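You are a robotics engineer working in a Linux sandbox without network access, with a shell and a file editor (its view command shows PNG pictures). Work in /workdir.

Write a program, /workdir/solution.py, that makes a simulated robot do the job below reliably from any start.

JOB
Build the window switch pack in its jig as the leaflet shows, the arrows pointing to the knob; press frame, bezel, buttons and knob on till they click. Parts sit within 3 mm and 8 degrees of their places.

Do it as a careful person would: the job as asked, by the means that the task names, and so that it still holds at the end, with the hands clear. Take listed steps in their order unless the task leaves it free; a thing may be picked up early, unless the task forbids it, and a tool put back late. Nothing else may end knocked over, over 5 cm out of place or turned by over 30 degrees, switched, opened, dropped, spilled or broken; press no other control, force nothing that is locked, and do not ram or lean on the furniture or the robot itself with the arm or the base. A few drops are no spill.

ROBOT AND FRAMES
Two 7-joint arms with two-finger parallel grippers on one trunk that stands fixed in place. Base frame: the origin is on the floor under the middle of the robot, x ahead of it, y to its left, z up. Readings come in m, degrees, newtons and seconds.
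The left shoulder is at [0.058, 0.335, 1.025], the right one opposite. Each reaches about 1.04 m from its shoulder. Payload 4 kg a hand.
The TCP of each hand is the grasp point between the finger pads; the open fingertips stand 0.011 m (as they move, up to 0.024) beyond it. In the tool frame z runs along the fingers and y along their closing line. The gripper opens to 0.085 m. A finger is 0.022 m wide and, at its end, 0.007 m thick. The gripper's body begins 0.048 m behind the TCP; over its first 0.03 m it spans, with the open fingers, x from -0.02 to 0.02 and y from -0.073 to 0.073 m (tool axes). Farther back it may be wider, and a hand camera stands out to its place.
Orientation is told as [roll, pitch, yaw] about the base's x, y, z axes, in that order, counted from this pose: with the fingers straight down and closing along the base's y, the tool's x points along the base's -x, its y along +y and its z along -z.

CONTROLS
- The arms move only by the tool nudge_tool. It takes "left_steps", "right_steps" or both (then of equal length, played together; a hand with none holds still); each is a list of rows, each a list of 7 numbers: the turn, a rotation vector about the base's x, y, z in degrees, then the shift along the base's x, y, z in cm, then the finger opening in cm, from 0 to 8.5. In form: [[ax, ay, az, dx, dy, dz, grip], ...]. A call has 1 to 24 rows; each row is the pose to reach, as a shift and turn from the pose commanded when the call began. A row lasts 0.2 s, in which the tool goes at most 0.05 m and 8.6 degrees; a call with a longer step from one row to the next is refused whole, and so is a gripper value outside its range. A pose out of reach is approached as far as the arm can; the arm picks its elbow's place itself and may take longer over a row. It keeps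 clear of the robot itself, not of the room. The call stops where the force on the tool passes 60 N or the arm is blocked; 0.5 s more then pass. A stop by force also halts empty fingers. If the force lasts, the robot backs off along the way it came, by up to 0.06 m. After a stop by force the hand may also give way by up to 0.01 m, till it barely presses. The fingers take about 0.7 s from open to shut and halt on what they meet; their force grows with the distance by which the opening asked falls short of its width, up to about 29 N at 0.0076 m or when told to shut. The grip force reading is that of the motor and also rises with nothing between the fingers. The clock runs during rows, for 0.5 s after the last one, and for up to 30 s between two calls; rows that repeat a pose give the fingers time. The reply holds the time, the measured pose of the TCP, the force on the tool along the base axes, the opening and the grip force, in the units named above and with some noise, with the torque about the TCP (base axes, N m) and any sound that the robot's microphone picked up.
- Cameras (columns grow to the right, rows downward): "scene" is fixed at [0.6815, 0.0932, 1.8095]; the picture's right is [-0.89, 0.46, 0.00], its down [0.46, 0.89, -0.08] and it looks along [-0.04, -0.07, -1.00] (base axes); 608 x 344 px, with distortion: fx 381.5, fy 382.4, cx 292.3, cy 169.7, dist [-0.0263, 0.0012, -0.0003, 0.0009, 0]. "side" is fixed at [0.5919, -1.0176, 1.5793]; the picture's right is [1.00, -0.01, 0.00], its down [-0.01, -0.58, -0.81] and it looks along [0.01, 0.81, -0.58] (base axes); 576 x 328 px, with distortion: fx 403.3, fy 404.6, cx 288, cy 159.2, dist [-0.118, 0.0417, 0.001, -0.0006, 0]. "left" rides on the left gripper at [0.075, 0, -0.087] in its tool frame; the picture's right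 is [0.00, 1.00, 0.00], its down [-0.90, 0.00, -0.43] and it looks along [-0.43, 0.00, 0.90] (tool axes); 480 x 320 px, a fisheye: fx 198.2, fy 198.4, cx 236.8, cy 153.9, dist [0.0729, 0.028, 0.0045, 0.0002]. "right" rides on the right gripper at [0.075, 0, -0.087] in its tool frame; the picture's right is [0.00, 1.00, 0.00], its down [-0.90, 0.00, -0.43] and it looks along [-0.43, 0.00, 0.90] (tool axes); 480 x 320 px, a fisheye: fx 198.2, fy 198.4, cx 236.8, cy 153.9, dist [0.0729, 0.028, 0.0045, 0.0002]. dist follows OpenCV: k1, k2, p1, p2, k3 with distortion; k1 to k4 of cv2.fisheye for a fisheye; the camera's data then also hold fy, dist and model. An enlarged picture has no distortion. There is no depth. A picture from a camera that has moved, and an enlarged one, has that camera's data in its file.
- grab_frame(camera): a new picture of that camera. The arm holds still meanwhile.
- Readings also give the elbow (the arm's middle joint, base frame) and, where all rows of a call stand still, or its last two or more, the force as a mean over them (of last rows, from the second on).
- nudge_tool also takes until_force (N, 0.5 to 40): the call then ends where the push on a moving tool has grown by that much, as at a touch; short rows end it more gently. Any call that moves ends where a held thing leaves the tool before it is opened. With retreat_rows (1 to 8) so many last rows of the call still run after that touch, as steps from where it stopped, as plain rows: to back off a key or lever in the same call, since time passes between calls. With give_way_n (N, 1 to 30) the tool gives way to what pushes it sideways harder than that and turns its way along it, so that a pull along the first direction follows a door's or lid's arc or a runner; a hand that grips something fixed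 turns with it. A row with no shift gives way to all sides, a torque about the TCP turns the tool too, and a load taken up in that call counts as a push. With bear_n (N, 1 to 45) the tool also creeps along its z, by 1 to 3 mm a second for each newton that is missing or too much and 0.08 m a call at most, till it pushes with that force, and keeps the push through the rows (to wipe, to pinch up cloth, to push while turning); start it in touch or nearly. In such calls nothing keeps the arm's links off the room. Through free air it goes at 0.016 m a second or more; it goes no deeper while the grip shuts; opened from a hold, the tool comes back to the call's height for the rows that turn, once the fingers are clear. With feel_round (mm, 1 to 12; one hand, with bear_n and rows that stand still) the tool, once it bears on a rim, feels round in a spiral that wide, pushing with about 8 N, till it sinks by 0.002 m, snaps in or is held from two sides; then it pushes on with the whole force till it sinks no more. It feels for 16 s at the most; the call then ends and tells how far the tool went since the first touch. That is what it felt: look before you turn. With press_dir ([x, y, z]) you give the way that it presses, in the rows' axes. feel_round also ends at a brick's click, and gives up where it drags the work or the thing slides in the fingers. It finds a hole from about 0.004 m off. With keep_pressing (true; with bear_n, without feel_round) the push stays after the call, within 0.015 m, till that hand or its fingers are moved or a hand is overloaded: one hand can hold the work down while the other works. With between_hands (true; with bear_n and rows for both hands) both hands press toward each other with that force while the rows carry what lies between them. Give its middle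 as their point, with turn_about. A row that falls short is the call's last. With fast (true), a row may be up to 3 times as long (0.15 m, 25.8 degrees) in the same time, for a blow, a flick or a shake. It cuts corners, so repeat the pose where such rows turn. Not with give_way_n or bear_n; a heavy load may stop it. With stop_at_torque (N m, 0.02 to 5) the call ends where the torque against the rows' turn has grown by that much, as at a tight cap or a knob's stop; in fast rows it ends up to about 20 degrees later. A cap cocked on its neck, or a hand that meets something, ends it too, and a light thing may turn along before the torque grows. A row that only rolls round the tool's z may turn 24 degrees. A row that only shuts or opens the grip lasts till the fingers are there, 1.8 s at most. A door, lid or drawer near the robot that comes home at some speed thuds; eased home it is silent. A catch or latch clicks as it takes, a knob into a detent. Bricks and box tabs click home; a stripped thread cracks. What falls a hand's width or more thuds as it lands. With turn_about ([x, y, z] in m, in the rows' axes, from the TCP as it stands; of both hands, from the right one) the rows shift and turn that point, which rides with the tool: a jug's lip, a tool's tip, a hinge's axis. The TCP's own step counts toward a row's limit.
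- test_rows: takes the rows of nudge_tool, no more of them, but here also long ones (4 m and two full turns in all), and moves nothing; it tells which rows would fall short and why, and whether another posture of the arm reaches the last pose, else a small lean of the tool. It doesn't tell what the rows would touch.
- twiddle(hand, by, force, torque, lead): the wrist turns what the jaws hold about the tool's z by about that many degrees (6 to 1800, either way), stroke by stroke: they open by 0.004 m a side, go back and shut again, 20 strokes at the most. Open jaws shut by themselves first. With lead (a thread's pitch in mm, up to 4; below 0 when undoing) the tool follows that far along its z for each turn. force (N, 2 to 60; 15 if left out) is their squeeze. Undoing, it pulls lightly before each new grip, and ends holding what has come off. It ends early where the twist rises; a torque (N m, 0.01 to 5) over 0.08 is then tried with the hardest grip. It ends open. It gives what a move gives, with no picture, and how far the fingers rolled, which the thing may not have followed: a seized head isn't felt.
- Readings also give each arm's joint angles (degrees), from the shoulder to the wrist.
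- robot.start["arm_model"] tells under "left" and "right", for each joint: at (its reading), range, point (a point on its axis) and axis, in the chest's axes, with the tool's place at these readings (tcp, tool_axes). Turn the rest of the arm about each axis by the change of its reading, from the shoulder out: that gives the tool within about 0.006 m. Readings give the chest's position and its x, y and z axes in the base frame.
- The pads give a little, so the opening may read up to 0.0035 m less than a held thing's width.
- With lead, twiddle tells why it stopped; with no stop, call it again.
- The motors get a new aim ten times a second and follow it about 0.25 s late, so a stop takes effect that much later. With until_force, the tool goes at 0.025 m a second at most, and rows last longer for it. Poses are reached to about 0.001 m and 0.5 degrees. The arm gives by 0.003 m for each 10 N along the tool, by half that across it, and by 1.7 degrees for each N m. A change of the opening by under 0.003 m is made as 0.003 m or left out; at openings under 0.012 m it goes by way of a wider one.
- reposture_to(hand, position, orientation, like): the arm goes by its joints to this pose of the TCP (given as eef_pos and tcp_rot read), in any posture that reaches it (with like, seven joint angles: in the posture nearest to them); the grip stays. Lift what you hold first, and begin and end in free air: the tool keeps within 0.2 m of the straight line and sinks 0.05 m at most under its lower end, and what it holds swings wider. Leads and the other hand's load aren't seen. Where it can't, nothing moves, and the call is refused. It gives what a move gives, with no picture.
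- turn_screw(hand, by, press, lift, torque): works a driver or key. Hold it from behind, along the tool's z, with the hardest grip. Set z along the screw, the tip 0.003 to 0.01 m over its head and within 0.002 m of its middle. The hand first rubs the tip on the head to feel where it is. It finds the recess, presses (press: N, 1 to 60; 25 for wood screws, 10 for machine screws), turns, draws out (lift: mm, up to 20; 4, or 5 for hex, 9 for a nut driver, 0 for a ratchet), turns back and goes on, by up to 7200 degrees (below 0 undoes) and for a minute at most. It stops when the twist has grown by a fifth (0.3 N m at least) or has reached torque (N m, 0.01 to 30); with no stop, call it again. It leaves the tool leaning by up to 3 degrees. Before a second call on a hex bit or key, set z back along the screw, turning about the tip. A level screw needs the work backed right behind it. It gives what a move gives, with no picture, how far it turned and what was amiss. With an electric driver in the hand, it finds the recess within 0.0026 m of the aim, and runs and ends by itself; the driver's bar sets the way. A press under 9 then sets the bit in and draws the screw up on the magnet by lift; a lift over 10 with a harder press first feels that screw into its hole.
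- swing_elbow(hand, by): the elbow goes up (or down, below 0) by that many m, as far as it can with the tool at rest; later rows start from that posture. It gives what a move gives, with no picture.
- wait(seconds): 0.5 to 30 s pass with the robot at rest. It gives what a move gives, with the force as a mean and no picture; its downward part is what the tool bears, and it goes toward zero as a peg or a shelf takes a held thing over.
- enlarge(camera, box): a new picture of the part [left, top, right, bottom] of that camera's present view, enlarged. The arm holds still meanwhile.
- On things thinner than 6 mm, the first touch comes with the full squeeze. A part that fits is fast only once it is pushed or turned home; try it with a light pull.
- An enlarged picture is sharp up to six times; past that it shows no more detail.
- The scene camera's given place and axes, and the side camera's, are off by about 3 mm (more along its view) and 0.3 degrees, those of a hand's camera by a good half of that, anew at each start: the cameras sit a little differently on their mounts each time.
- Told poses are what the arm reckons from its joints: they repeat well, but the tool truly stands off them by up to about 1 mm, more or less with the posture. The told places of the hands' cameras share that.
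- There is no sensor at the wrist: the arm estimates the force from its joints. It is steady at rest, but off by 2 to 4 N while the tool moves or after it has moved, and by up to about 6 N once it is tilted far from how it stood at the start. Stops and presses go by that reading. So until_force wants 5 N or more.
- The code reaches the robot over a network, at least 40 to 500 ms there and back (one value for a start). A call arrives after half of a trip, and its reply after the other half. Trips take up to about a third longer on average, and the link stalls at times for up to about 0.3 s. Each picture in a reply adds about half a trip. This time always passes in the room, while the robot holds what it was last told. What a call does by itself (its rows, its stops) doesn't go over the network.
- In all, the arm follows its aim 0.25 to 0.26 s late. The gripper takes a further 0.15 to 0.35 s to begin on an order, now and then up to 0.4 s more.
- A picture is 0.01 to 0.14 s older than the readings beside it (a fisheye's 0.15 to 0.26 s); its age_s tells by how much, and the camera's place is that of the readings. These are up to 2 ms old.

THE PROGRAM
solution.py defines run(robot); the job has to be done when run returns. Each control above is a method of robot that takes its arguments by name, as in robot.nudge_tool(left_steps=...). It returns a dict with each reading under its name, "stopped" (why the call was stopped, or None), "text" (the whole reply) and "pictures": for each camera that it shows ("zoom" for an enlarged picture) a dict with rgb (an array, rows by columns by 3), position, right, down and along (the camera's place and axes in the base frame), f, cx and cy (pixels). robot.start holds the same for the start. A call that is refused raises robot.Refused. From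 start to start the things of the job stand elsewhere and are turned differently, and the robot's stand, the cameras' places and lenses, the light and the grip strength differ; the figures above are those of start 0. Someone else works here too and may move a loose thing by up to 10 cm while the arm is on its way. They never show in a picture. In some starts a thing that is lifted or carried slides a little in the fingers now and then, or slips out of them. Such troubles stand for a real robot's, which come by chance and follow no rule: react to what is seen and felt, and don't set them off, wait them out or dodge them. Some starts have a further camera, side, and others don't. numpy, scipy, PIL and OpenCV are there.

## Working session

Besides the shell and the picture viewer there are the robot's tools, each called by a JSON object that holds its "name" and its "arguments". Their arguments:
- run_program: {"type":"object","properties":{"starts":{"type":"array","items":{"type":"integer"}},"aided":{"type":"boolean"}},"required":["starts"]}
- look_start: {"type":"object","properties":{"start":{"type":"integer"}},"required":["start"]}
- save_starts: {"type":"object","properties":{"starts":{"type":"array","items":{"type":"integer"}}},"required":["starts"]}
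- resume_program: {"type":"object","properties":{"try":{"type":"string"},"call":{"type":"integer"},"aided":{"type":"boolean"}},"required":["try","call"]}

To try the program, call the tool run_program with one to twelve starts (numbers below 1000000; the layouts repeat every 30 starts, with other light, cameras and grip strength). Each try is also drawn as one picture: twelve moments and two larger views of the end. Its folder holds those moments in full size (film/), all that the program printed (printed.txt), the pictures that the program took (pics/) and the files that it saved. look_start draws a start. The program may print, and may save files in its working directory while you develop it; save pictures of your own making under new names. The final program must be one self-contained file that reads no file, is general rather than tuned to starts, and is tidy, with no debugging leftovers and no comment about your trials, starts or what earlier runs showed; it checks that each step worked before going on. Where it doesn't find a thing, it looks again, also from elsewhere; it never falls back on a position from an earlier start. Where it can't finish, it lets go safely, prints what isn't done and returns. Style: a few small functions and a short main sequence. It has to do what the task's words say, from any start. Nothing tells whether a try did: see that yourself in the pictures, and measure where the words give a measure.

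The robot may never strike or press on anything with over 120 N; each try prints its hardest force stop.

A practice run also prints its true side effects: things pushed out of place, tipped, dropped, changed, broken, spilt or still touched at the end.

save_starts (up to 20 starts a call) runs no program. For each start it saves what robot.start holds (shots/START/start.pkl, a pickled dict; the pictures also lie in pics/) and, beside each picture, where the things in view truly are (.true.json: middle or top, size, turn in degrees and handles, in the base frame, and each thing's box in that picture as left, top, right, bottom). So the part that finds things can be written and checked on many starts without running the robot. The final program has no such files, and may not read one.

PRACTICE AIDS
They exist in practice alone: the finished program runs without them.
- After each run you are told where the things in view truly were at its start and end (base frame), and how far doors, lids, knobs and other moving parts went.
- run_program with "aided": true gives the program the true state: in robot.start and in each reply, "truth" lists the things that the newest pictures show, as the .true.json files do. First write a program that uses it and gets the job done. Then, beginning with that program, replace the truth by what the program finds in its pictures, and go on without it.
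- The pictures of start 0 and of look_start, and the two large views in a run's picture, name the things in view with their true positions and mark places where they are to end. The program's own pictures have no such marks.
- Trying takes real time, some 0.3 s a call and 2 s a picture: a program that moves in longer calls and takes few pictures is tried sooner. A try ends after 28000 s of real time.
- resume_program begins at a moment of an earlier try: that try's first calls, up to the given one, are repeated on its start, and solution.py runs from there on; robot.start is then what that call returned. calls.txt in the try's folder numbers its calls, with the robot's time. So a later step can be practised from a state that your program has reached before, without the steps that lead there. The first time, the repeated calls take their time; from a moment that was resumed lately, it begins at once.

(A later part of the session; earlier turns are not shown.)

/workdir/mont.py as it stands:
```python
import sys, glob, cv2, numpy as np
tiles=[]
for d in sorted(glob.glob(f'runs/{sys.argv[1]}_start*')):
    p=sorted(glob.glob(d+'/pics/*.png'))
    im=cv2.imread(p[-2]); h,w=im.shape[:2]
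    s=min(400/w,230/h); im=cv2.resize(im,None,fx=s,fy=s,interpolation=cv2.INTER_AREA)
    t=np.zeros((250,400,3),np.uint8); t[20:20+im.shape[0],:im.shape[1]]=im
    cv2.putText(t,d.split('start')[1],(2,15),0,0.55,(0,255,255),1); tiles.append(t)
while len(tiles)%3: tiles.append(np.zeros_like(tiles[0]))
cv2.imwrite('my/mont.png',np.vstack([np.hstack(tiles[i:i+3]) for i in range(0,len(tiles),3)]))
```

View /workdir/my/mont.png

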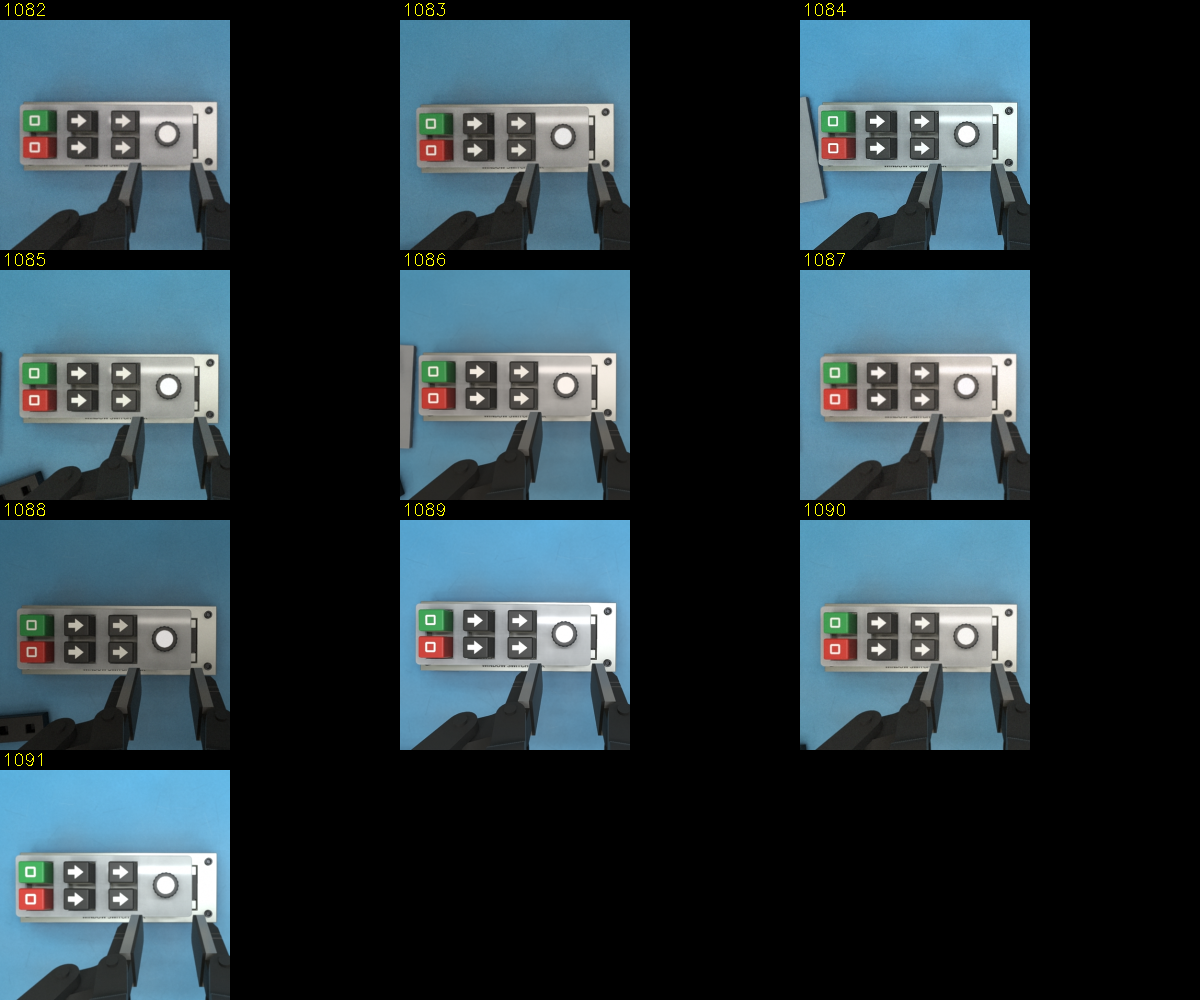

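{"name": "run_program", "arguments": {"starts": [1092,1093,1094,1095,1096,1097,1098,1099,1100,1101]}}

```text
start 1092: the program ran to its end; ended at 1482 s after 856 calls; force stops 0; side effects: none; picture: runs/042_start1092/film.png
truly, at the start (base frame, m): black base shell middle [0.811, 0.184, 0.734], turned -94.0 degrees; green circuit board middle [0.734, 0.292, 0.74], turned -94.0 degrees; grey keypad middle [0.654, 0.298, 0.737], turned -94.0 degrees; yellow pusher middle [0.547, 0.225, 0.736], turned -87.0 degrees; yellow pusher middle [0.548, 0.195, 0.736], turned -87.0 degrees; yellow pusher middle [0.549, 0.165, 0.736], turned -87.0 degrees; yellow pusher middle [0.551, 0.135, 0.736], turned -87.0 degrees; yellow pusher middle [0.552, 0.105, 0.736], turned -87.0 degrees; yellow pusher middle [0.554, 0.075, 0.736], turned -87.0 degrees; white guide frame middle [0.704, -0.179, 0.741], turned -81.0 degrees; silver bezel middle [0.815, -0.14, 0.726], turned -92.0 degrees; red lock button middle [0.59, -0.158, 0.73], turned -116.0 degrees; green unlock button middle [0.559, -0.11, 0.73], turned -89.0 degrees; black window button middle [0.626, 0.084, 0.73], turned -119.0 degrees; black window button middle [0.637, 0.024, 0.73], turned -101.0 degrees; black window button middle [0.578, -0.032, 0.73], turned -108.0 degrees
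truly, at the end (base frame, m): black base shell middle [0.715, 0.038, 0.744], turned -90.0 degrees; green circuit board middle [0.715, 0.043, 0.752], turned -90.0 degrees; grey keypad middle [0.716, 0.064, 0.751], turned -90.0 degrees; yellow pusher middle [0.726, 0.102, 0.767], turned -85.0 degrees; yellow pusher middle [0.704, 0.102, 0.767], turned -85.0 degrees; yellow pusher middle [0.727, 0.064, 0.767], turned -85.0 degrees; yellow pusher middle [0.704, 0.064, 0.767], turned -86.0 degrees; yellow pusher middle [0.727, 0.026, 0.767], turned -85.0 degrees; yellow pusher middle [0.704, 0.026, 0.767], turned -86.0 degrees; white guide frame middle [0.715, 0.045, 0.761], turned -90.0 degrees; silver bezel middle [0.715, 0.045, 0.766], turned -90.0 degrees; red lock button middle [0.704, 0.103, 0.774], turned -90.0 degrees; green unlock button middle [0.727, 0.103, 0.774], turned -90.0 degrees; black window button middle [0.704, 0.065, 0.774], turned -90.0 degrees; black window button middle [0.704, 0.027, 0.774], turned -90.0 degrees; black window button middle [0.727, 0.027, 0.774], turned -90.0 degrees
Mishap with the window button: a part slipped from the left hand's grip
Mishap with the window button: a part slipped from the right hand's grip

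start 1093: the program ran to its end; ended at 1126 s after 716 calls; force stops 0; side effects: none; picture: runs/042_start1093/film.png
truly, at the start (base frame, m): black base shell middle [0.814, 0.235, 0.734], turned -99.0 degrees; green circuit board middle [0.724, 0.254, 0.74], turned -87.0 degrees; grey keypad middle [0.644, 0.25, 0.737], turned -87.0 degrees; yellow pusher middle [0.565, 0.262, 0.736], turned -91.0 degrees; yellow pusher middle [0.564, 0.232, 0.736], turned -91.0 degrees; yellow pusher middle [0.564, 0.202, 0.736], turned -91.0 degrees; yellow pusher middle [0.563, 0.172, 0.736], turned -91.0 degrees; yellow pusher middle [0.563, 0.142, 0.736], turned -91.0 degrees; yellow pusher middle [0.562, 0.112, 0.736], turned -91.0 degrees; white guide frame middle [0.687, -0.205, 0.741], turned -101.0 degrees; silver bezel middle [0.824, -0.083, 0.726], turned -86.0 degrees; red lock button middle [0.61, -0.13, 0.73], turned -56.0 degrees; green unlock button middle [0.54, -0.08, 0.73], turned -100.0 degrees; black window button middle [0.645, 0.021, 0.73], turned -77.0 degrees; black window button middle [0.568, -0.02, 0.73], turned -88.0 degrees; black window button middle [0.715, -0.086, 0.73], turned -107.0 degrees
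truly, at the end (base frame, m): black base shell middle [0.715, 0.038, 0.744], turned -90.0 degrees; green circuit board middle [0.715, 0.044, 0.752], turned -90.0 degrees; grey keypad middle [0.715, 0.065, 0.751], turned -90.0 degrees; yellow pusher middle [0.727, 0.103, 0.767], turned -91.0 degrees; yellow pusher middle [0.704, 0.103, 0.767], turned -92.0 degrees; yellow pusher middle [0.727, 0.065, 0.767], turned -92.0 degrees; yellow pusher middle [0.704, 0.065, 0.767], turned -92.0 degrees; yellow pusher middle [0.726, 0.027, 0.767], turned -91.0 degrees; yellow pusher middle [0.703, 0.027, 0.767], turned -92.0 degrees; white guide frame middle [0.715, 0.045, 0.761], turned -90.0 degrees; silver bezel middle [0.715, 0.045, 0.766], turned -90.0 degrees; red lock button middle [0.704, 0.103, 0.774], turned -90.0 degrees; green unlock button middle [0.727, 0.103, 0.774], turned -90.0 degrees; black window button middle [0.727, 0.027, 0.774], turned -91.0 degrees; black window button middle [0.704, 0.065, 0.774], turned -90.0 degrees; black window button middle [0.704, 0.027, 0.774], turned -90.0 degrees
Mishap with the guide frame: the guide frame is no longer where it was

start 1094: the program ran to its end; ended at 1038 s after 636 calls; force stops 0; side effects: none; picture: runs/042_start1094/film.png
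truly, at the start (base frame, m): black base shell middle [0.826, 0.245, 0.734], turned -90.0 degrees; green circuit board middle [0.742, 0.258, 0.74], turned -105.0 degrees; grey keypad middle [0.665, 0.28, 0.737], turned -105.0 degrees; yellow pusher middle [0.549, 0.312, 0.736], turned -91.0 degrees; yellow pusher middle [0.548, 0.282, 0.736], turned -91.0 degrees; yellow pusher middle [0.548, 0.252, 0.736], turned -91.0 degrees; yellow pusher middle [0.547, 0.222, 0.736], turned -91.0 degrees; yellow pusher middle [0.546, 0.192, 0.736], turned -91.0 degrees; yellow pusher middle [0.546, 0.162, 0.736], turned -91.0 degrees; white guide frame middle [0.694, -0.2, 0.741], turned -101.0 degrees; silver bezel middle [0.814, -0.138, 0.726], turned -83.0 degrees; red lock button middle [0.542, -0.017, 0.73], turned -43.0 degrees; green unlock button middle [0.602, -0.224, 0.73], turned -119.0 degrees; black window button middle [0.608, 0.105, 0.73], turned -88.0 degrees; black window button middle [0.653, 0.132, 0.73], turned -52.0 degrees; black window button middle [0.655, -0.057, 0.73], turned -115.0 degrees
truly, at the end (base frame, m): black base shell middle [0.715, 0.038, 0.744], turned -90.0 degrees; green circuit board middle [0.714, 0.045, 0.752], turned -90.0 degrees; grey keypad middle [0.715, 0.066, 0.751], turned -90.0 degrees; white guide frame middle [0.715, 0.045, 0.761], turned -90.0 degrees; silver bezel middle [0.715, 0.045, 0.766], turned -90.0 degrees; red lock button middle [0.703, 0.103, 0.774], turned -90.0 degrees; green unlock button middle [0.726, 0.103, 0.774], turned -90.0 degrees; black window button middle [0.726, 0.065, 0.774], turned -90.0 degrees; black window button middle [0.703, 0.027, 0.774], turned -90.0 degrees; black window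 button middle [0.726, 0.027, 0.774], turned -90.0 degrees; black window button middle [0.703, 0.065, 0.774], turned -90.0 degrees; round mirror knob middle [0.715, -0.011, 0.78], turned -71.0 degrees; red plug middle [0.555, -0.372, 0.726], turned 0.0 degrees; red test lead middle [0.578, -0.489, 0.722]; red plug middle [0.601, -0.372, 0.726], turned 0.0 degrees; pusher holder middle [0.547, 0.237, 0.726], turned -91.0 degrees
Mishap with the bezel: a part slipped from the right hand's grip

start 1095: the program ran to its end; ended at 1104 s after 675 calls; force stops 0; side effects: none; picture: runs/042_start1095/film.png
truly, at the start (base frame, m): black base shell middle [0.861, 0.147, 0.734], turned -84.0 degrees; green circuit board middle [0.75, 0.275, 0.74], turned -91.0 degrees; grey keypad middle [0.67, 0.277, 0.737], turned -91.0 degrees; yellow pusher middle [0.545, 0.331, 0.736], turned -83.0 degrees; yellow pusher middle [0.548, 0.302, 0.736], turned -83.0 degrees; yellow pusher middle [0.551, 0.272, 0.736], turned -83.0 degrees; yellow pusher middle [0.555, 0.242, 0.736], turned -83.0 degrees; yellow pusher middle [0.558, 0.212, 0.736], turned -83.0 degrees; yellow pusher middle [0.562, 0.182, 0.736], turned -83.0 degrees; white guide frame middle [0.702, -0.176, 0.741], turned -102.0 degrees; silver bezel middle [0.797, -0.183, 0.726], turned -96.0 degrees; red lock button middle [0.547, -0.123, 0.73], turned -98.0 degrees; green unlock button middle [0.56, -0.233, 0.73], turned -110.0 degrees; black window button middle [0.619, 0.102, 0.73], turned -126.0 degrees; black window button middle [0.643, 0.035, 0.73], turned -63.0 degrees; black window button middle [0.62, -0.031, 0.73], turned -73.0 degrees
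truly, at the end (base frame, m): black base shell middle [0.715, 0.038, 0.744], turned -90.0 degrees; green circuit board middle [0.716, 0.044, 0.752], turned -90.0 degrees; grey keypad middle [0.716, 0.066, 0.751], turned -90.0 degrees; yellow pusher middle [0.727, 0.103, 0.767], turned -77.0 degrees; yellow pusher middle [0.704, 0.103, 0.767], turned -78.0 degrees; yellow pusher middle [0.727, 0.065, 0.767], turned -78.0 degrees; yellow pusher middle [0.704, 0.065, 0.767], turned -76.0 degrees; yellow pusher middle [0.727, 0.027, 0.767], turned -78.0 degrees; yellow pusher middle [0.704, 0.028, 0.767], turned -78.0 degrees; white guide frame middle [0.715, 0.045, 0.761], turned -90.0 degrees; silver bezel middle [0.715, 0.045, 0.766], turned -90.0 degrees; red lock button middle [0.704, 0.103, 0.774], turned -90.0 degrees; green unlock button middle [0.727, 0.103, 0.774], turned -90.0 degrees; black window button middle [0.727, 0.027, 0.774], turned -90.0 degrees; black window button middle [0.704, 0.027, 0.774], turned -90.0 degrees; black window button middle [0.704, 0.065, 0.774], turned -90.0 degrees
Mishap with the window button: the window button is no longer where it was

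start 1096: the program ran to its end; ended at 886 s after 621 calls; force stops 0; side effects: none; picture: runs/042_start1096/film.png
truly, at the start (base frame, m): black base shell middle [0.843, 0.221, 0.734], turned -96.0 degrees; green circuit board middle [0.73, 0.249, 0.74], turned -95.0 degrees; grey keypad middle [0.65, 0.257, 0.737], turned -95.0 degrees; yellow pusher middle [0.555, 0.298, 0.736], turned -86.0 degrees; yellow pusher middle [0.557, 0.268, 0.736], turned -86.0 degrees; yellow pusher middle [0.558, 0.238, 0.736], turned -86.0 degrees; yellow pusher middle [0.56, 0.208, 0.736], turned -86.0 degrees; yellow pusher middle [0.562, 0.178, 0.736], turned -86.0 degrees; yellow pusher middle [0.564, 0.148, 0.736], turned -86.0 degrees; white guide frame middle [0.696, -0.221, 0.741], turned -77.0 degrees; silver bezel middle [0.839, -0.198, 0.726], turned -104.0 degrees; red lock button middle [0.582, -0.137, 0.73], turned -95.0 degrees; green unlock button middle [0.703, -0.109, 0.73], turned -78.0 degrees; black window button middle [0.562, 0.011, 0.73], turned -71.0 degrees; black window button middle [0.561, 0.083, 0.73], turned -74.0 degrees; black window button middle [0.579, -0.042, 0.73], turned -94.0 degrees
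truly, at the end (base frame, m): black base shell middle [0.715, 0.038, 0.744], turned -90.0 degrees; green circuit board middle [0.715, 0.043, 0.752], turned -90.0 degrees; grey keypad middle [0.715, 0.065, 0.751], turned -89.0 degrees; yellow pusher middle [0.726, 0.102, 0.767], turned -82.0 degrees; yellow pusher middle [0.703, 0.102, 0.767], turned -83.0 degrees; yellow pusher middle [0.726, 0.064, 0.767], turned -83.0 degrees; yellow pusher middle [0.703, 0.064, 0.767], turned -85.0 degrees; yellow pusher middle [0.726, 0.027, 0.767], turned -84.0 degrees; yellow pusher middle [0.703, 0.026, 0.767], turned -85.0 degrees; white guide frame middle [0.715, 0.045, 0.761], turned -90.0 degrees; silver bezel middle [0.715, 0.045, 0.766], turned -90.0 degrees; red lock button middle [0.703, 0.103, 0.774], turned -89.0 degrees; green unlock button middle [0.726, 0.103, 0.774], turned -90.0 degrees; black window button middle [0.703, 0.027, 0.774], turned -90.0 degrees; black window button middle [0.703, 0.065, 0.774], turned -90.0 degrees; black window button middle [0.726, 0.065, 0.774], turned -89.0 degrees

start 1097: the program ran to its end; ended at 1237 s after 721 calls; force stops 0; side effects: none; picture: runs/042_start1097/film.png
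truly, at the start (base frame, m): black base shell middle [0.836, 0.135, 0.734], turned -70.0 degrees; green circuit board middle [0.727, 0.225, 0.74], turned -86.0 degrees; grey keypad middle [0.647, 0.22, 0.737], turned -86.0 degrees; yellow pusher middle [0.58, 0.318, 0.736], turned -91.0 degrees; yellow pusher middle [0.579, 0.288, 0.736], turned -91.0 degrees; yellow pusher middle [0.578, 0.258, 0.736], turned -91.0 degrees; yellow pusher middle [0.578, 0.228, 0.736], turned -91.0 degrees; yellow pusher middle [0.577, 0.198, 0.736], turned -91.0 degrees; yellow pusher middle [0.576, 0.168, 0.736], turned -91.0 degrees; white guide frame middle [0.706, -0.183, 0.741], turned -98.0 degrees; silver bezel middle [0.861, -0.137, 0.726], turned -88.0 degrees; red lock button middle [0.609, -0.124, 0.73], turned -94.0 degrees; green unlock button middle [0.599, -0.2, 0.73], turned -106.0 degrees; black window button middle [0.643, 0.121, 0.73], turned -106.0 degrees; black window button middle [0.572, 0.114, 0.73], turned -69.0 degrees; black window button middle [0.547, 0.032, 0.73], turned -94.0 degrees
truly, at the end (base frame, m): black base shell middle [0.715, 0.038, 0.744], turned -90.0 degrees; green circuit board middle [0.715, 0.044, 0.752], turned -90.0 degrees; grey keypad middle [0.715, 0.065, 0.751], turned -90.0 degrees; yellow pusher middle [0.727, 0.103, 0.767], turned -94.0 degrees; yellow pusher middle [0.727, 0.065, 0.767], turned -92.0 degrees; white guide frame middle [0.715, 0.045, 0.761], turned -90.0 degrees; silver bezel middle [0.715, 0.045, 0.766], turned -90.0 degrees; red lock button middle [0.704, 0.103, 0.774], turned -90.0 degrees; green unlock button middle [0.727, 0.103, 0.774], turned -89.0 degrees; black window button middle [0.727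, 0.065, 0.774], turned -90.0 degrees; black window button middle [0.727, 0.027, 0.774], turned -90.0 degrees; black window button middle [0.704, 0.065, 0.774], turned -90.0 degrees; black window button middle [0.704, 0.027, 0.774], turned -90.0 degrees; round mirror knob middle [0.715, -0.011, 0.78], turned -99.0 degrees; red plug middle [0.555, -0.372, 0.726], turned 0.0 degrees; red test lead middle [0.578, -0.489, 0.722]
Mishap with the guide frame: the guide frame is no longer where it was

start 1098: the program ran to its end; ended at 1119 s after 638 calls; force stops 0; side effects: none; picture: runs/042_start1098/film.png
truly, at the start (base frame, m): black base shell middle [0.831, 0.26, 0.734], turned -88.0 degrees; green circuit board middle [0.742, 0.237, 0.74], turned -84.0 degrees; grey keypad middle [0.662, 0.23, 0.737], turned -84.0 degrees; yellow pusher middle [0.557, 0.323, 0.736], turned -94.0 degrees; yellow pusher middle [0.555, 0.293, 0.736], turned -94.0 degrees; yellow pusher middle [0.553, 0.264, 0.736], turned -94.0 degrees; yellow pusher middle [0.551, 0.234, 0.736], turned -94.0 degrees; yellow pusher middle [0.549, 0.204, 0.736], turned -94.0 degrees; yellow pusher middle [0.547, 0.174, 0.736], turned -94.0 degrees; white guide frame middle [0.678, -0.157, 0.741], turned -89.0 degrees; silver bezel middle [0.779, -0.131, 0.726], turned -96.0 degrees; red lock button middle [0.539, -0.04, 0.73], turned -90.0 degrees; green unlock button middle [0.542, -0.09, 0.73], turned -92.0 degrees; black window button middle [0.579, 0.081, 0.73], turned -127.0 degrees; black window button middle [0.598, 0.125, 0.73], turned -100.0 degrees; black window button middle [0.62, -0.041, 0.73], turned -96.0 degrees
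truly, at the end (base frame, m): black base shell middle [0.715, 0.038, 0.744], turned -90.0 degrees; green circuit board middle [0.715, 0.044, 0.752], turned -90.0 degrees; grey keypad middle [0.715, 0.065, 0.751], turned -90.0 degrees; white guide frame middle [0.715, 0.045, 0.761], turned -90.0 degrees; silver bezel middle [0.715, 0.045, 0.766], turned -90.0 degrees; red lock button middle [0.704, 0.103, 0.774], turned -90.0 degrees; green unlock button middle [0.727, 0.103, 0.774], turned -90.0 degrees; black window button middle [0.704, 0.027, 0.774], turned -91.0 degrees; black window button middle [0.704, 0.065, 0.774], turned -90.0 degrees; black window button middle [0.727, 0.027, 0.774], turned -90.0 degrees; black window button middle [0.727, 0.065, 0.774], turned -90.0 degrees; round mirror knob middle [0.715, -0.011, 0.78], turned -88.0 degrees; red plug middle [0.555, -0.372, 0.726], turned 0.0 degrees; red test lead middle [0.578, -0.489, 0.722]; red plug middle [0.601, -0.372, 0.726], turned 0.0 degrees; pusher holder middle [0.552, 0.249, 0.726], turned -94.0 degrees

start 1099: the program ran to its end; ended at 954 s after 693 calls; force stops 0; side effects: none; picture: runs/042_start1099/film.png
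truly, at the start (base frame, m): black base shell middle [0.848, 0.194, 0.734], turned -83.0 degrees; green circuit board middle [0.739, 0.248, 0.74], turned -77.0 degrees; grey keypad middle [0.661, 0.231, 0.737], turned -77.0 degrees; yellow pusher middle [0.552, 0.325, 0.736], turned -85.0 degrees; yellow pusher middle [0.554, 0.295, 0.736], turned -85.0 degrees; yellow pusher middle [0.557, 0.265, 0.736], turned -85.0 degrees; yellow pusher middle [0.56, 0.235, 0.736], turned -85.0 degrees; yellow pusher middle [0.562, 0.205, 0.736], turned -85.0 degrees; yellow pusher middle [0.565, 0.175, 0.736], turned -85.0 degrees; white guide frame middle [0.693, -0.158, 0.741], turned -106.0 degrees; silver bezel middle [0.859, -0.106, 0.726], turned -79.0 degrees; red lock button middle [0.616, -0.131, 0.73], turned -70.0 degrees; green unlock button middle [0.542, -0.199, 0.73], turned -93.0 degrees; black window button middle [0.648, 0.101, 0.73], turned -68.0 degrees; black window button middle [0.558, 0.046, 0.73], turned -61.0 degrees; black window button middle [0.61, 0.015, 0.73], turned -123.0 degrees
truly, at the end (base frame, m): black base shell middle [0.715, 0.038, 0.744], turned -90.0 degrees; green circuit board middle [0.715, 0.044, 0.752], turned -90.0 degrees; grey keypad middle [0.715, 0.065, 0.751], turned -90.0 degrees; yellow pusher middle [0.727, 0.103, 0.767], turned -81.0 degrees; yellow pusher middle [0.704, 0.103, 0.767], turned -80.0 degrees; yellow pusher middle [0.727, 0.065, 0.767], turned -81.0 degrees; yellow pusher middle [0.704, 0.065, 0.767], turned -81.0 degrees; yellow pusher middle [0.727, 0.027, 0.767], turned -82.0 degrees; yellow pusher middle [0.704, 0.027, 0.767], turned -80.0 degrees; white guide frame middle [0.715, 0.045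, 0.761], turned -90.0 degrees; silver bezel middle [0.715, 0.045, 0.766], turned -90.0 degrees; red lock button middle [0.704, 0.103, 0.774], turned -90.0 degrees; green unlock button middle [0.727, 0.103, 0.774], turned -90.0 degrees; black window button middle [0.704, 0.065, 0.774], turned -90.0 degrees; black window button middle [0.703, 0.027, 0.774], turned -90.0 degrees; black window button middle [0.726, 0.027, 0.774], turned -90.0 degrees
Mishap with the window button: the window button is no longer where it was

start 1100: the program ran to its end; ended at 893 s after 652 calls; force stops 0; side effects: none; picture: runs/042_start1100/film.png
truly, at the start (base frame, m): black base shell middle [0.858, 0.301, 0.734], turned -86.0 degrees; green circuit board middle [0.743, 0.222, 0.74], turned -101.0 degrees; grey keypad middle [0.664, 0.238, 0.737], turned -101.0 degrees; yellow pusher middle [0.599, 0.326, 0.736], turned -94.0 degrees; yellow pusher middle [0.597, 0.296, 0.736], turned -94.0 degrees; yellow pusher middle [0.595, 0.266, 0.736], turned -94.0 degrees; yellow pusher middle [0.593, 0.236, 0.736], turned -94.0 degrees; yellow pusher middle [0.591, 0.206, 0.736], turned -94.0 degrees; yellow pusher middle [0.589, 0.176, 0.736], turned -94.0 degrees; white guide frame middle [0.711, -0.208, 0.741], turned -93.0 degrees; silver bezel middle [0.826, -0.195, 0.726], turned -83.0 degrees; red lock button middle [0.57, -0.039, 0.73], turned -45.0 degrees; green unlock button middle [0.598, -0.207, 0.73], turned -94.0 degrees; black window button middle [0.662, 0.06, 0.73], turned -71.0 degrees; black window button middle [0.6, 0.071, 0.73], turned -74.0 degrees; black window button middle [0.659, -0.075, 0.73], turned -116.0 degrees
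truly, at the end (base frame, m): black base shell middle [0.715, 0.038, 0.744], turned -90.0 degrees; green circuit board middle [0.715, 0.044, 0.752], turned -90.0 degrees; grey keypad middle [0.715, 0.065, 0.751], turned -90.0 degrees; white guide frame middle [0.715, 0.045, 0.761], turned -90.0 degrees; silver bezel middle [0.715, 0.045, 0.766], turned -90.0 degrees; red lock button middle [0.703, 0.103, 0.774], turned -90.0 degrees; green unlock button middle [0.726, 0.103, 0.774], turned -90.0 degrees; black window button middle [0.703, 0.027, 0.774], turned -90.0 degrees; black window button middle [0.726, 0.065, 0.774], turned -90.0 degrees; black window button middle [0.726, 0.027, 0.774], turned -90.0 degrees; black window button middle [0.703, 0.065, 0.774], turned -90.0 degrees; round mirror knob middle [0.715, -0.011, 0.78], turned -68.0 degrees; red plug middle [0.555, -0.372, 0.726], turned 0.0 degrees; red test lead middle [0.578, -0.489, 0.722]; red plug middle [0.601, -0.372, 0.726], turned 0.0 degrees; pusher holder middle [0.594, 0.251, 0.726], turned -94.0 degrees

start 1101: the program ran to its end; ended at 1020 s after 611 calls; force stops 0; side effects: none; picture: runs/042_start1101/film.png
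truly, at the start (base frame, m): black base shell middle [0.844, 0.253, 0.734], turned -87.0 degrees; green circuit board middle [0.748, 0.288, 0.74], turned -93.0 degrees; grey keypad middle [0.669, 0.293, 0.737], turned -93.0 degrees; yellow pusher middle [0.566, 0.337, 0.736], turned -76.0 degrees; white guide frame middle [0.684, -0.199, 0.741], turned -102.0 degrees; silver bezel middle [0.801, -0.15, 0.726], turned -100.0 degrees; red lock button middle [0.558, -0.048, 0.73], turned -82.0 degrees; green unlock button middle [0.549, -0.094, 0.73], turned -64.0 degrees; black window button middle [0.557, 0.078, 0.73], turned -75.0 degrees; black window button middle [0.6, 0.1, 0.73], turned -115.0 degrees; black window button middle [0.664, -0.002, 0.73], turned -113.0 degrees; black window button middle [0.654, -0.061, 0.73], turned -111.0 degrees; round mirror knob middle [0.567, -0.27, 0.728], turned -70.0 degrees; pusher holder middle [0.584, 0.264, 0.726], turned -76.0 degrees; board rest middle [0.709, 0.291, 0.727], turned -93.0 degrees
truly, at the end (base frame, m): black base shell middle [0.715, 0.038, 0.744], turned -90.0 degrees; green circuit board middle [0.715, 0.044, 0.752], turned -90.0 degrees; grey keypad middle [0.715, 0.065, 0.751], turned -90.0 degrees; white guide frame middle [0.715, 0.045, 0.761], turned -90.0 degrees; silver bezel middle [0.715, 0.045, 0.766], turned -90.0 degrees; red lock button middle [0.704, 0.103, 0.774], turned -90.0 degrees; green unlock button middle [0.727, 0.103, 0.774], turned -90.0 degrees; black window button middle [0.727, 0.065, 0.774], turned -90.0 degrees; black window button middle [0.704, 0.065, 0.774], turned -90.0 degrees; black window button middle [0.703, 0.027, 0.774], turned -90.0 degrees; black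 window button middle [0.726, 0.027, 0.774], turned -90.0 degrees; round mirror knob middle [0.715, -0.011, 0.78], turned -71.0 degrees; red plug middle [0.555, -0.372, 0.726], turned 0.0 degrees; red test lead middle [0.578, -0.489, 0.722]; red plug middle [0.601, -0.372, 0.726], turned 0.0 degrees; pusher holder middle [0.583, 0.265, 0.726], turned -76.0 degrees
```

```bash
cd /workdir; python3 mont.py 042; cmp solution.py sol_final_039.py && cmp solution.py runs/042_start1101/solution.py && echo same-file; for r in 039 040 041 042; do echo "run $r: slips $(cat runs/${r}_start*/printed.txt | grep -c 'slipped') other $(cat runs/${r}_start*/printed.txt | grep 'Mishap' | grep -vc slipped) notdone $(cat runs/${r}_start*/printed.txt | grep -c 'Not done')"; done; cat runs/0{39,40,41,42}_start*/printed.txt | grep Mishap | grep -v slipped | sed 's/.*: //' | sort | uniq -c
```

```text
same-file
run 039: slips 2 other 1 notdone 0
run 040: slips 2 other 4 notdone 0
run 041: slips 5 other 2 notdone 0
run 042: slips 3 other 4 notdone 0
      1 the fingers don't get down beside the bezel
      1 the fingers don't get down beside the guide frame
      2 the guide frame is no longer where it was
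      3 the jaws don't hold the window button
      1 the red button is no longer where it was
      3 the window button is no longer where it was
```

View /workdir/my/mont.png

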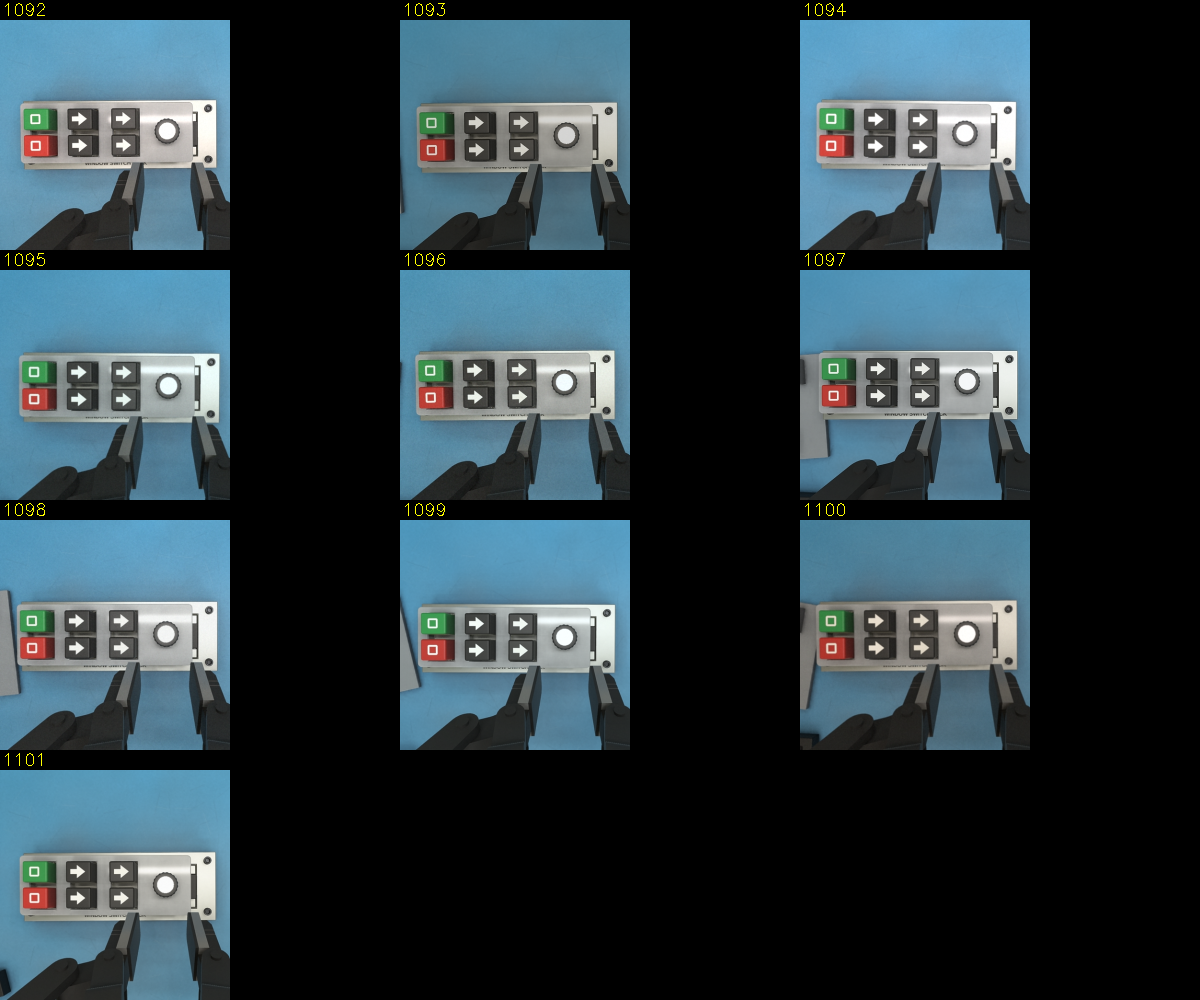

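```bash
cd /workdir && python3 mont.py 039 && python3 -c "
import cv2; im=cv2.imread('my/mont.png'); cv2.imwrite('my/mont039.png', im[:250,:800])"
```

```text
(no output)
```

View /workdir/my/mont039.png

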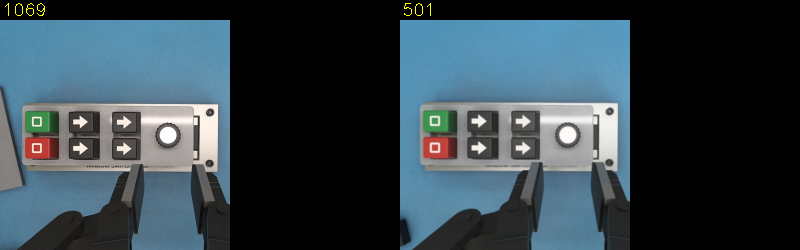

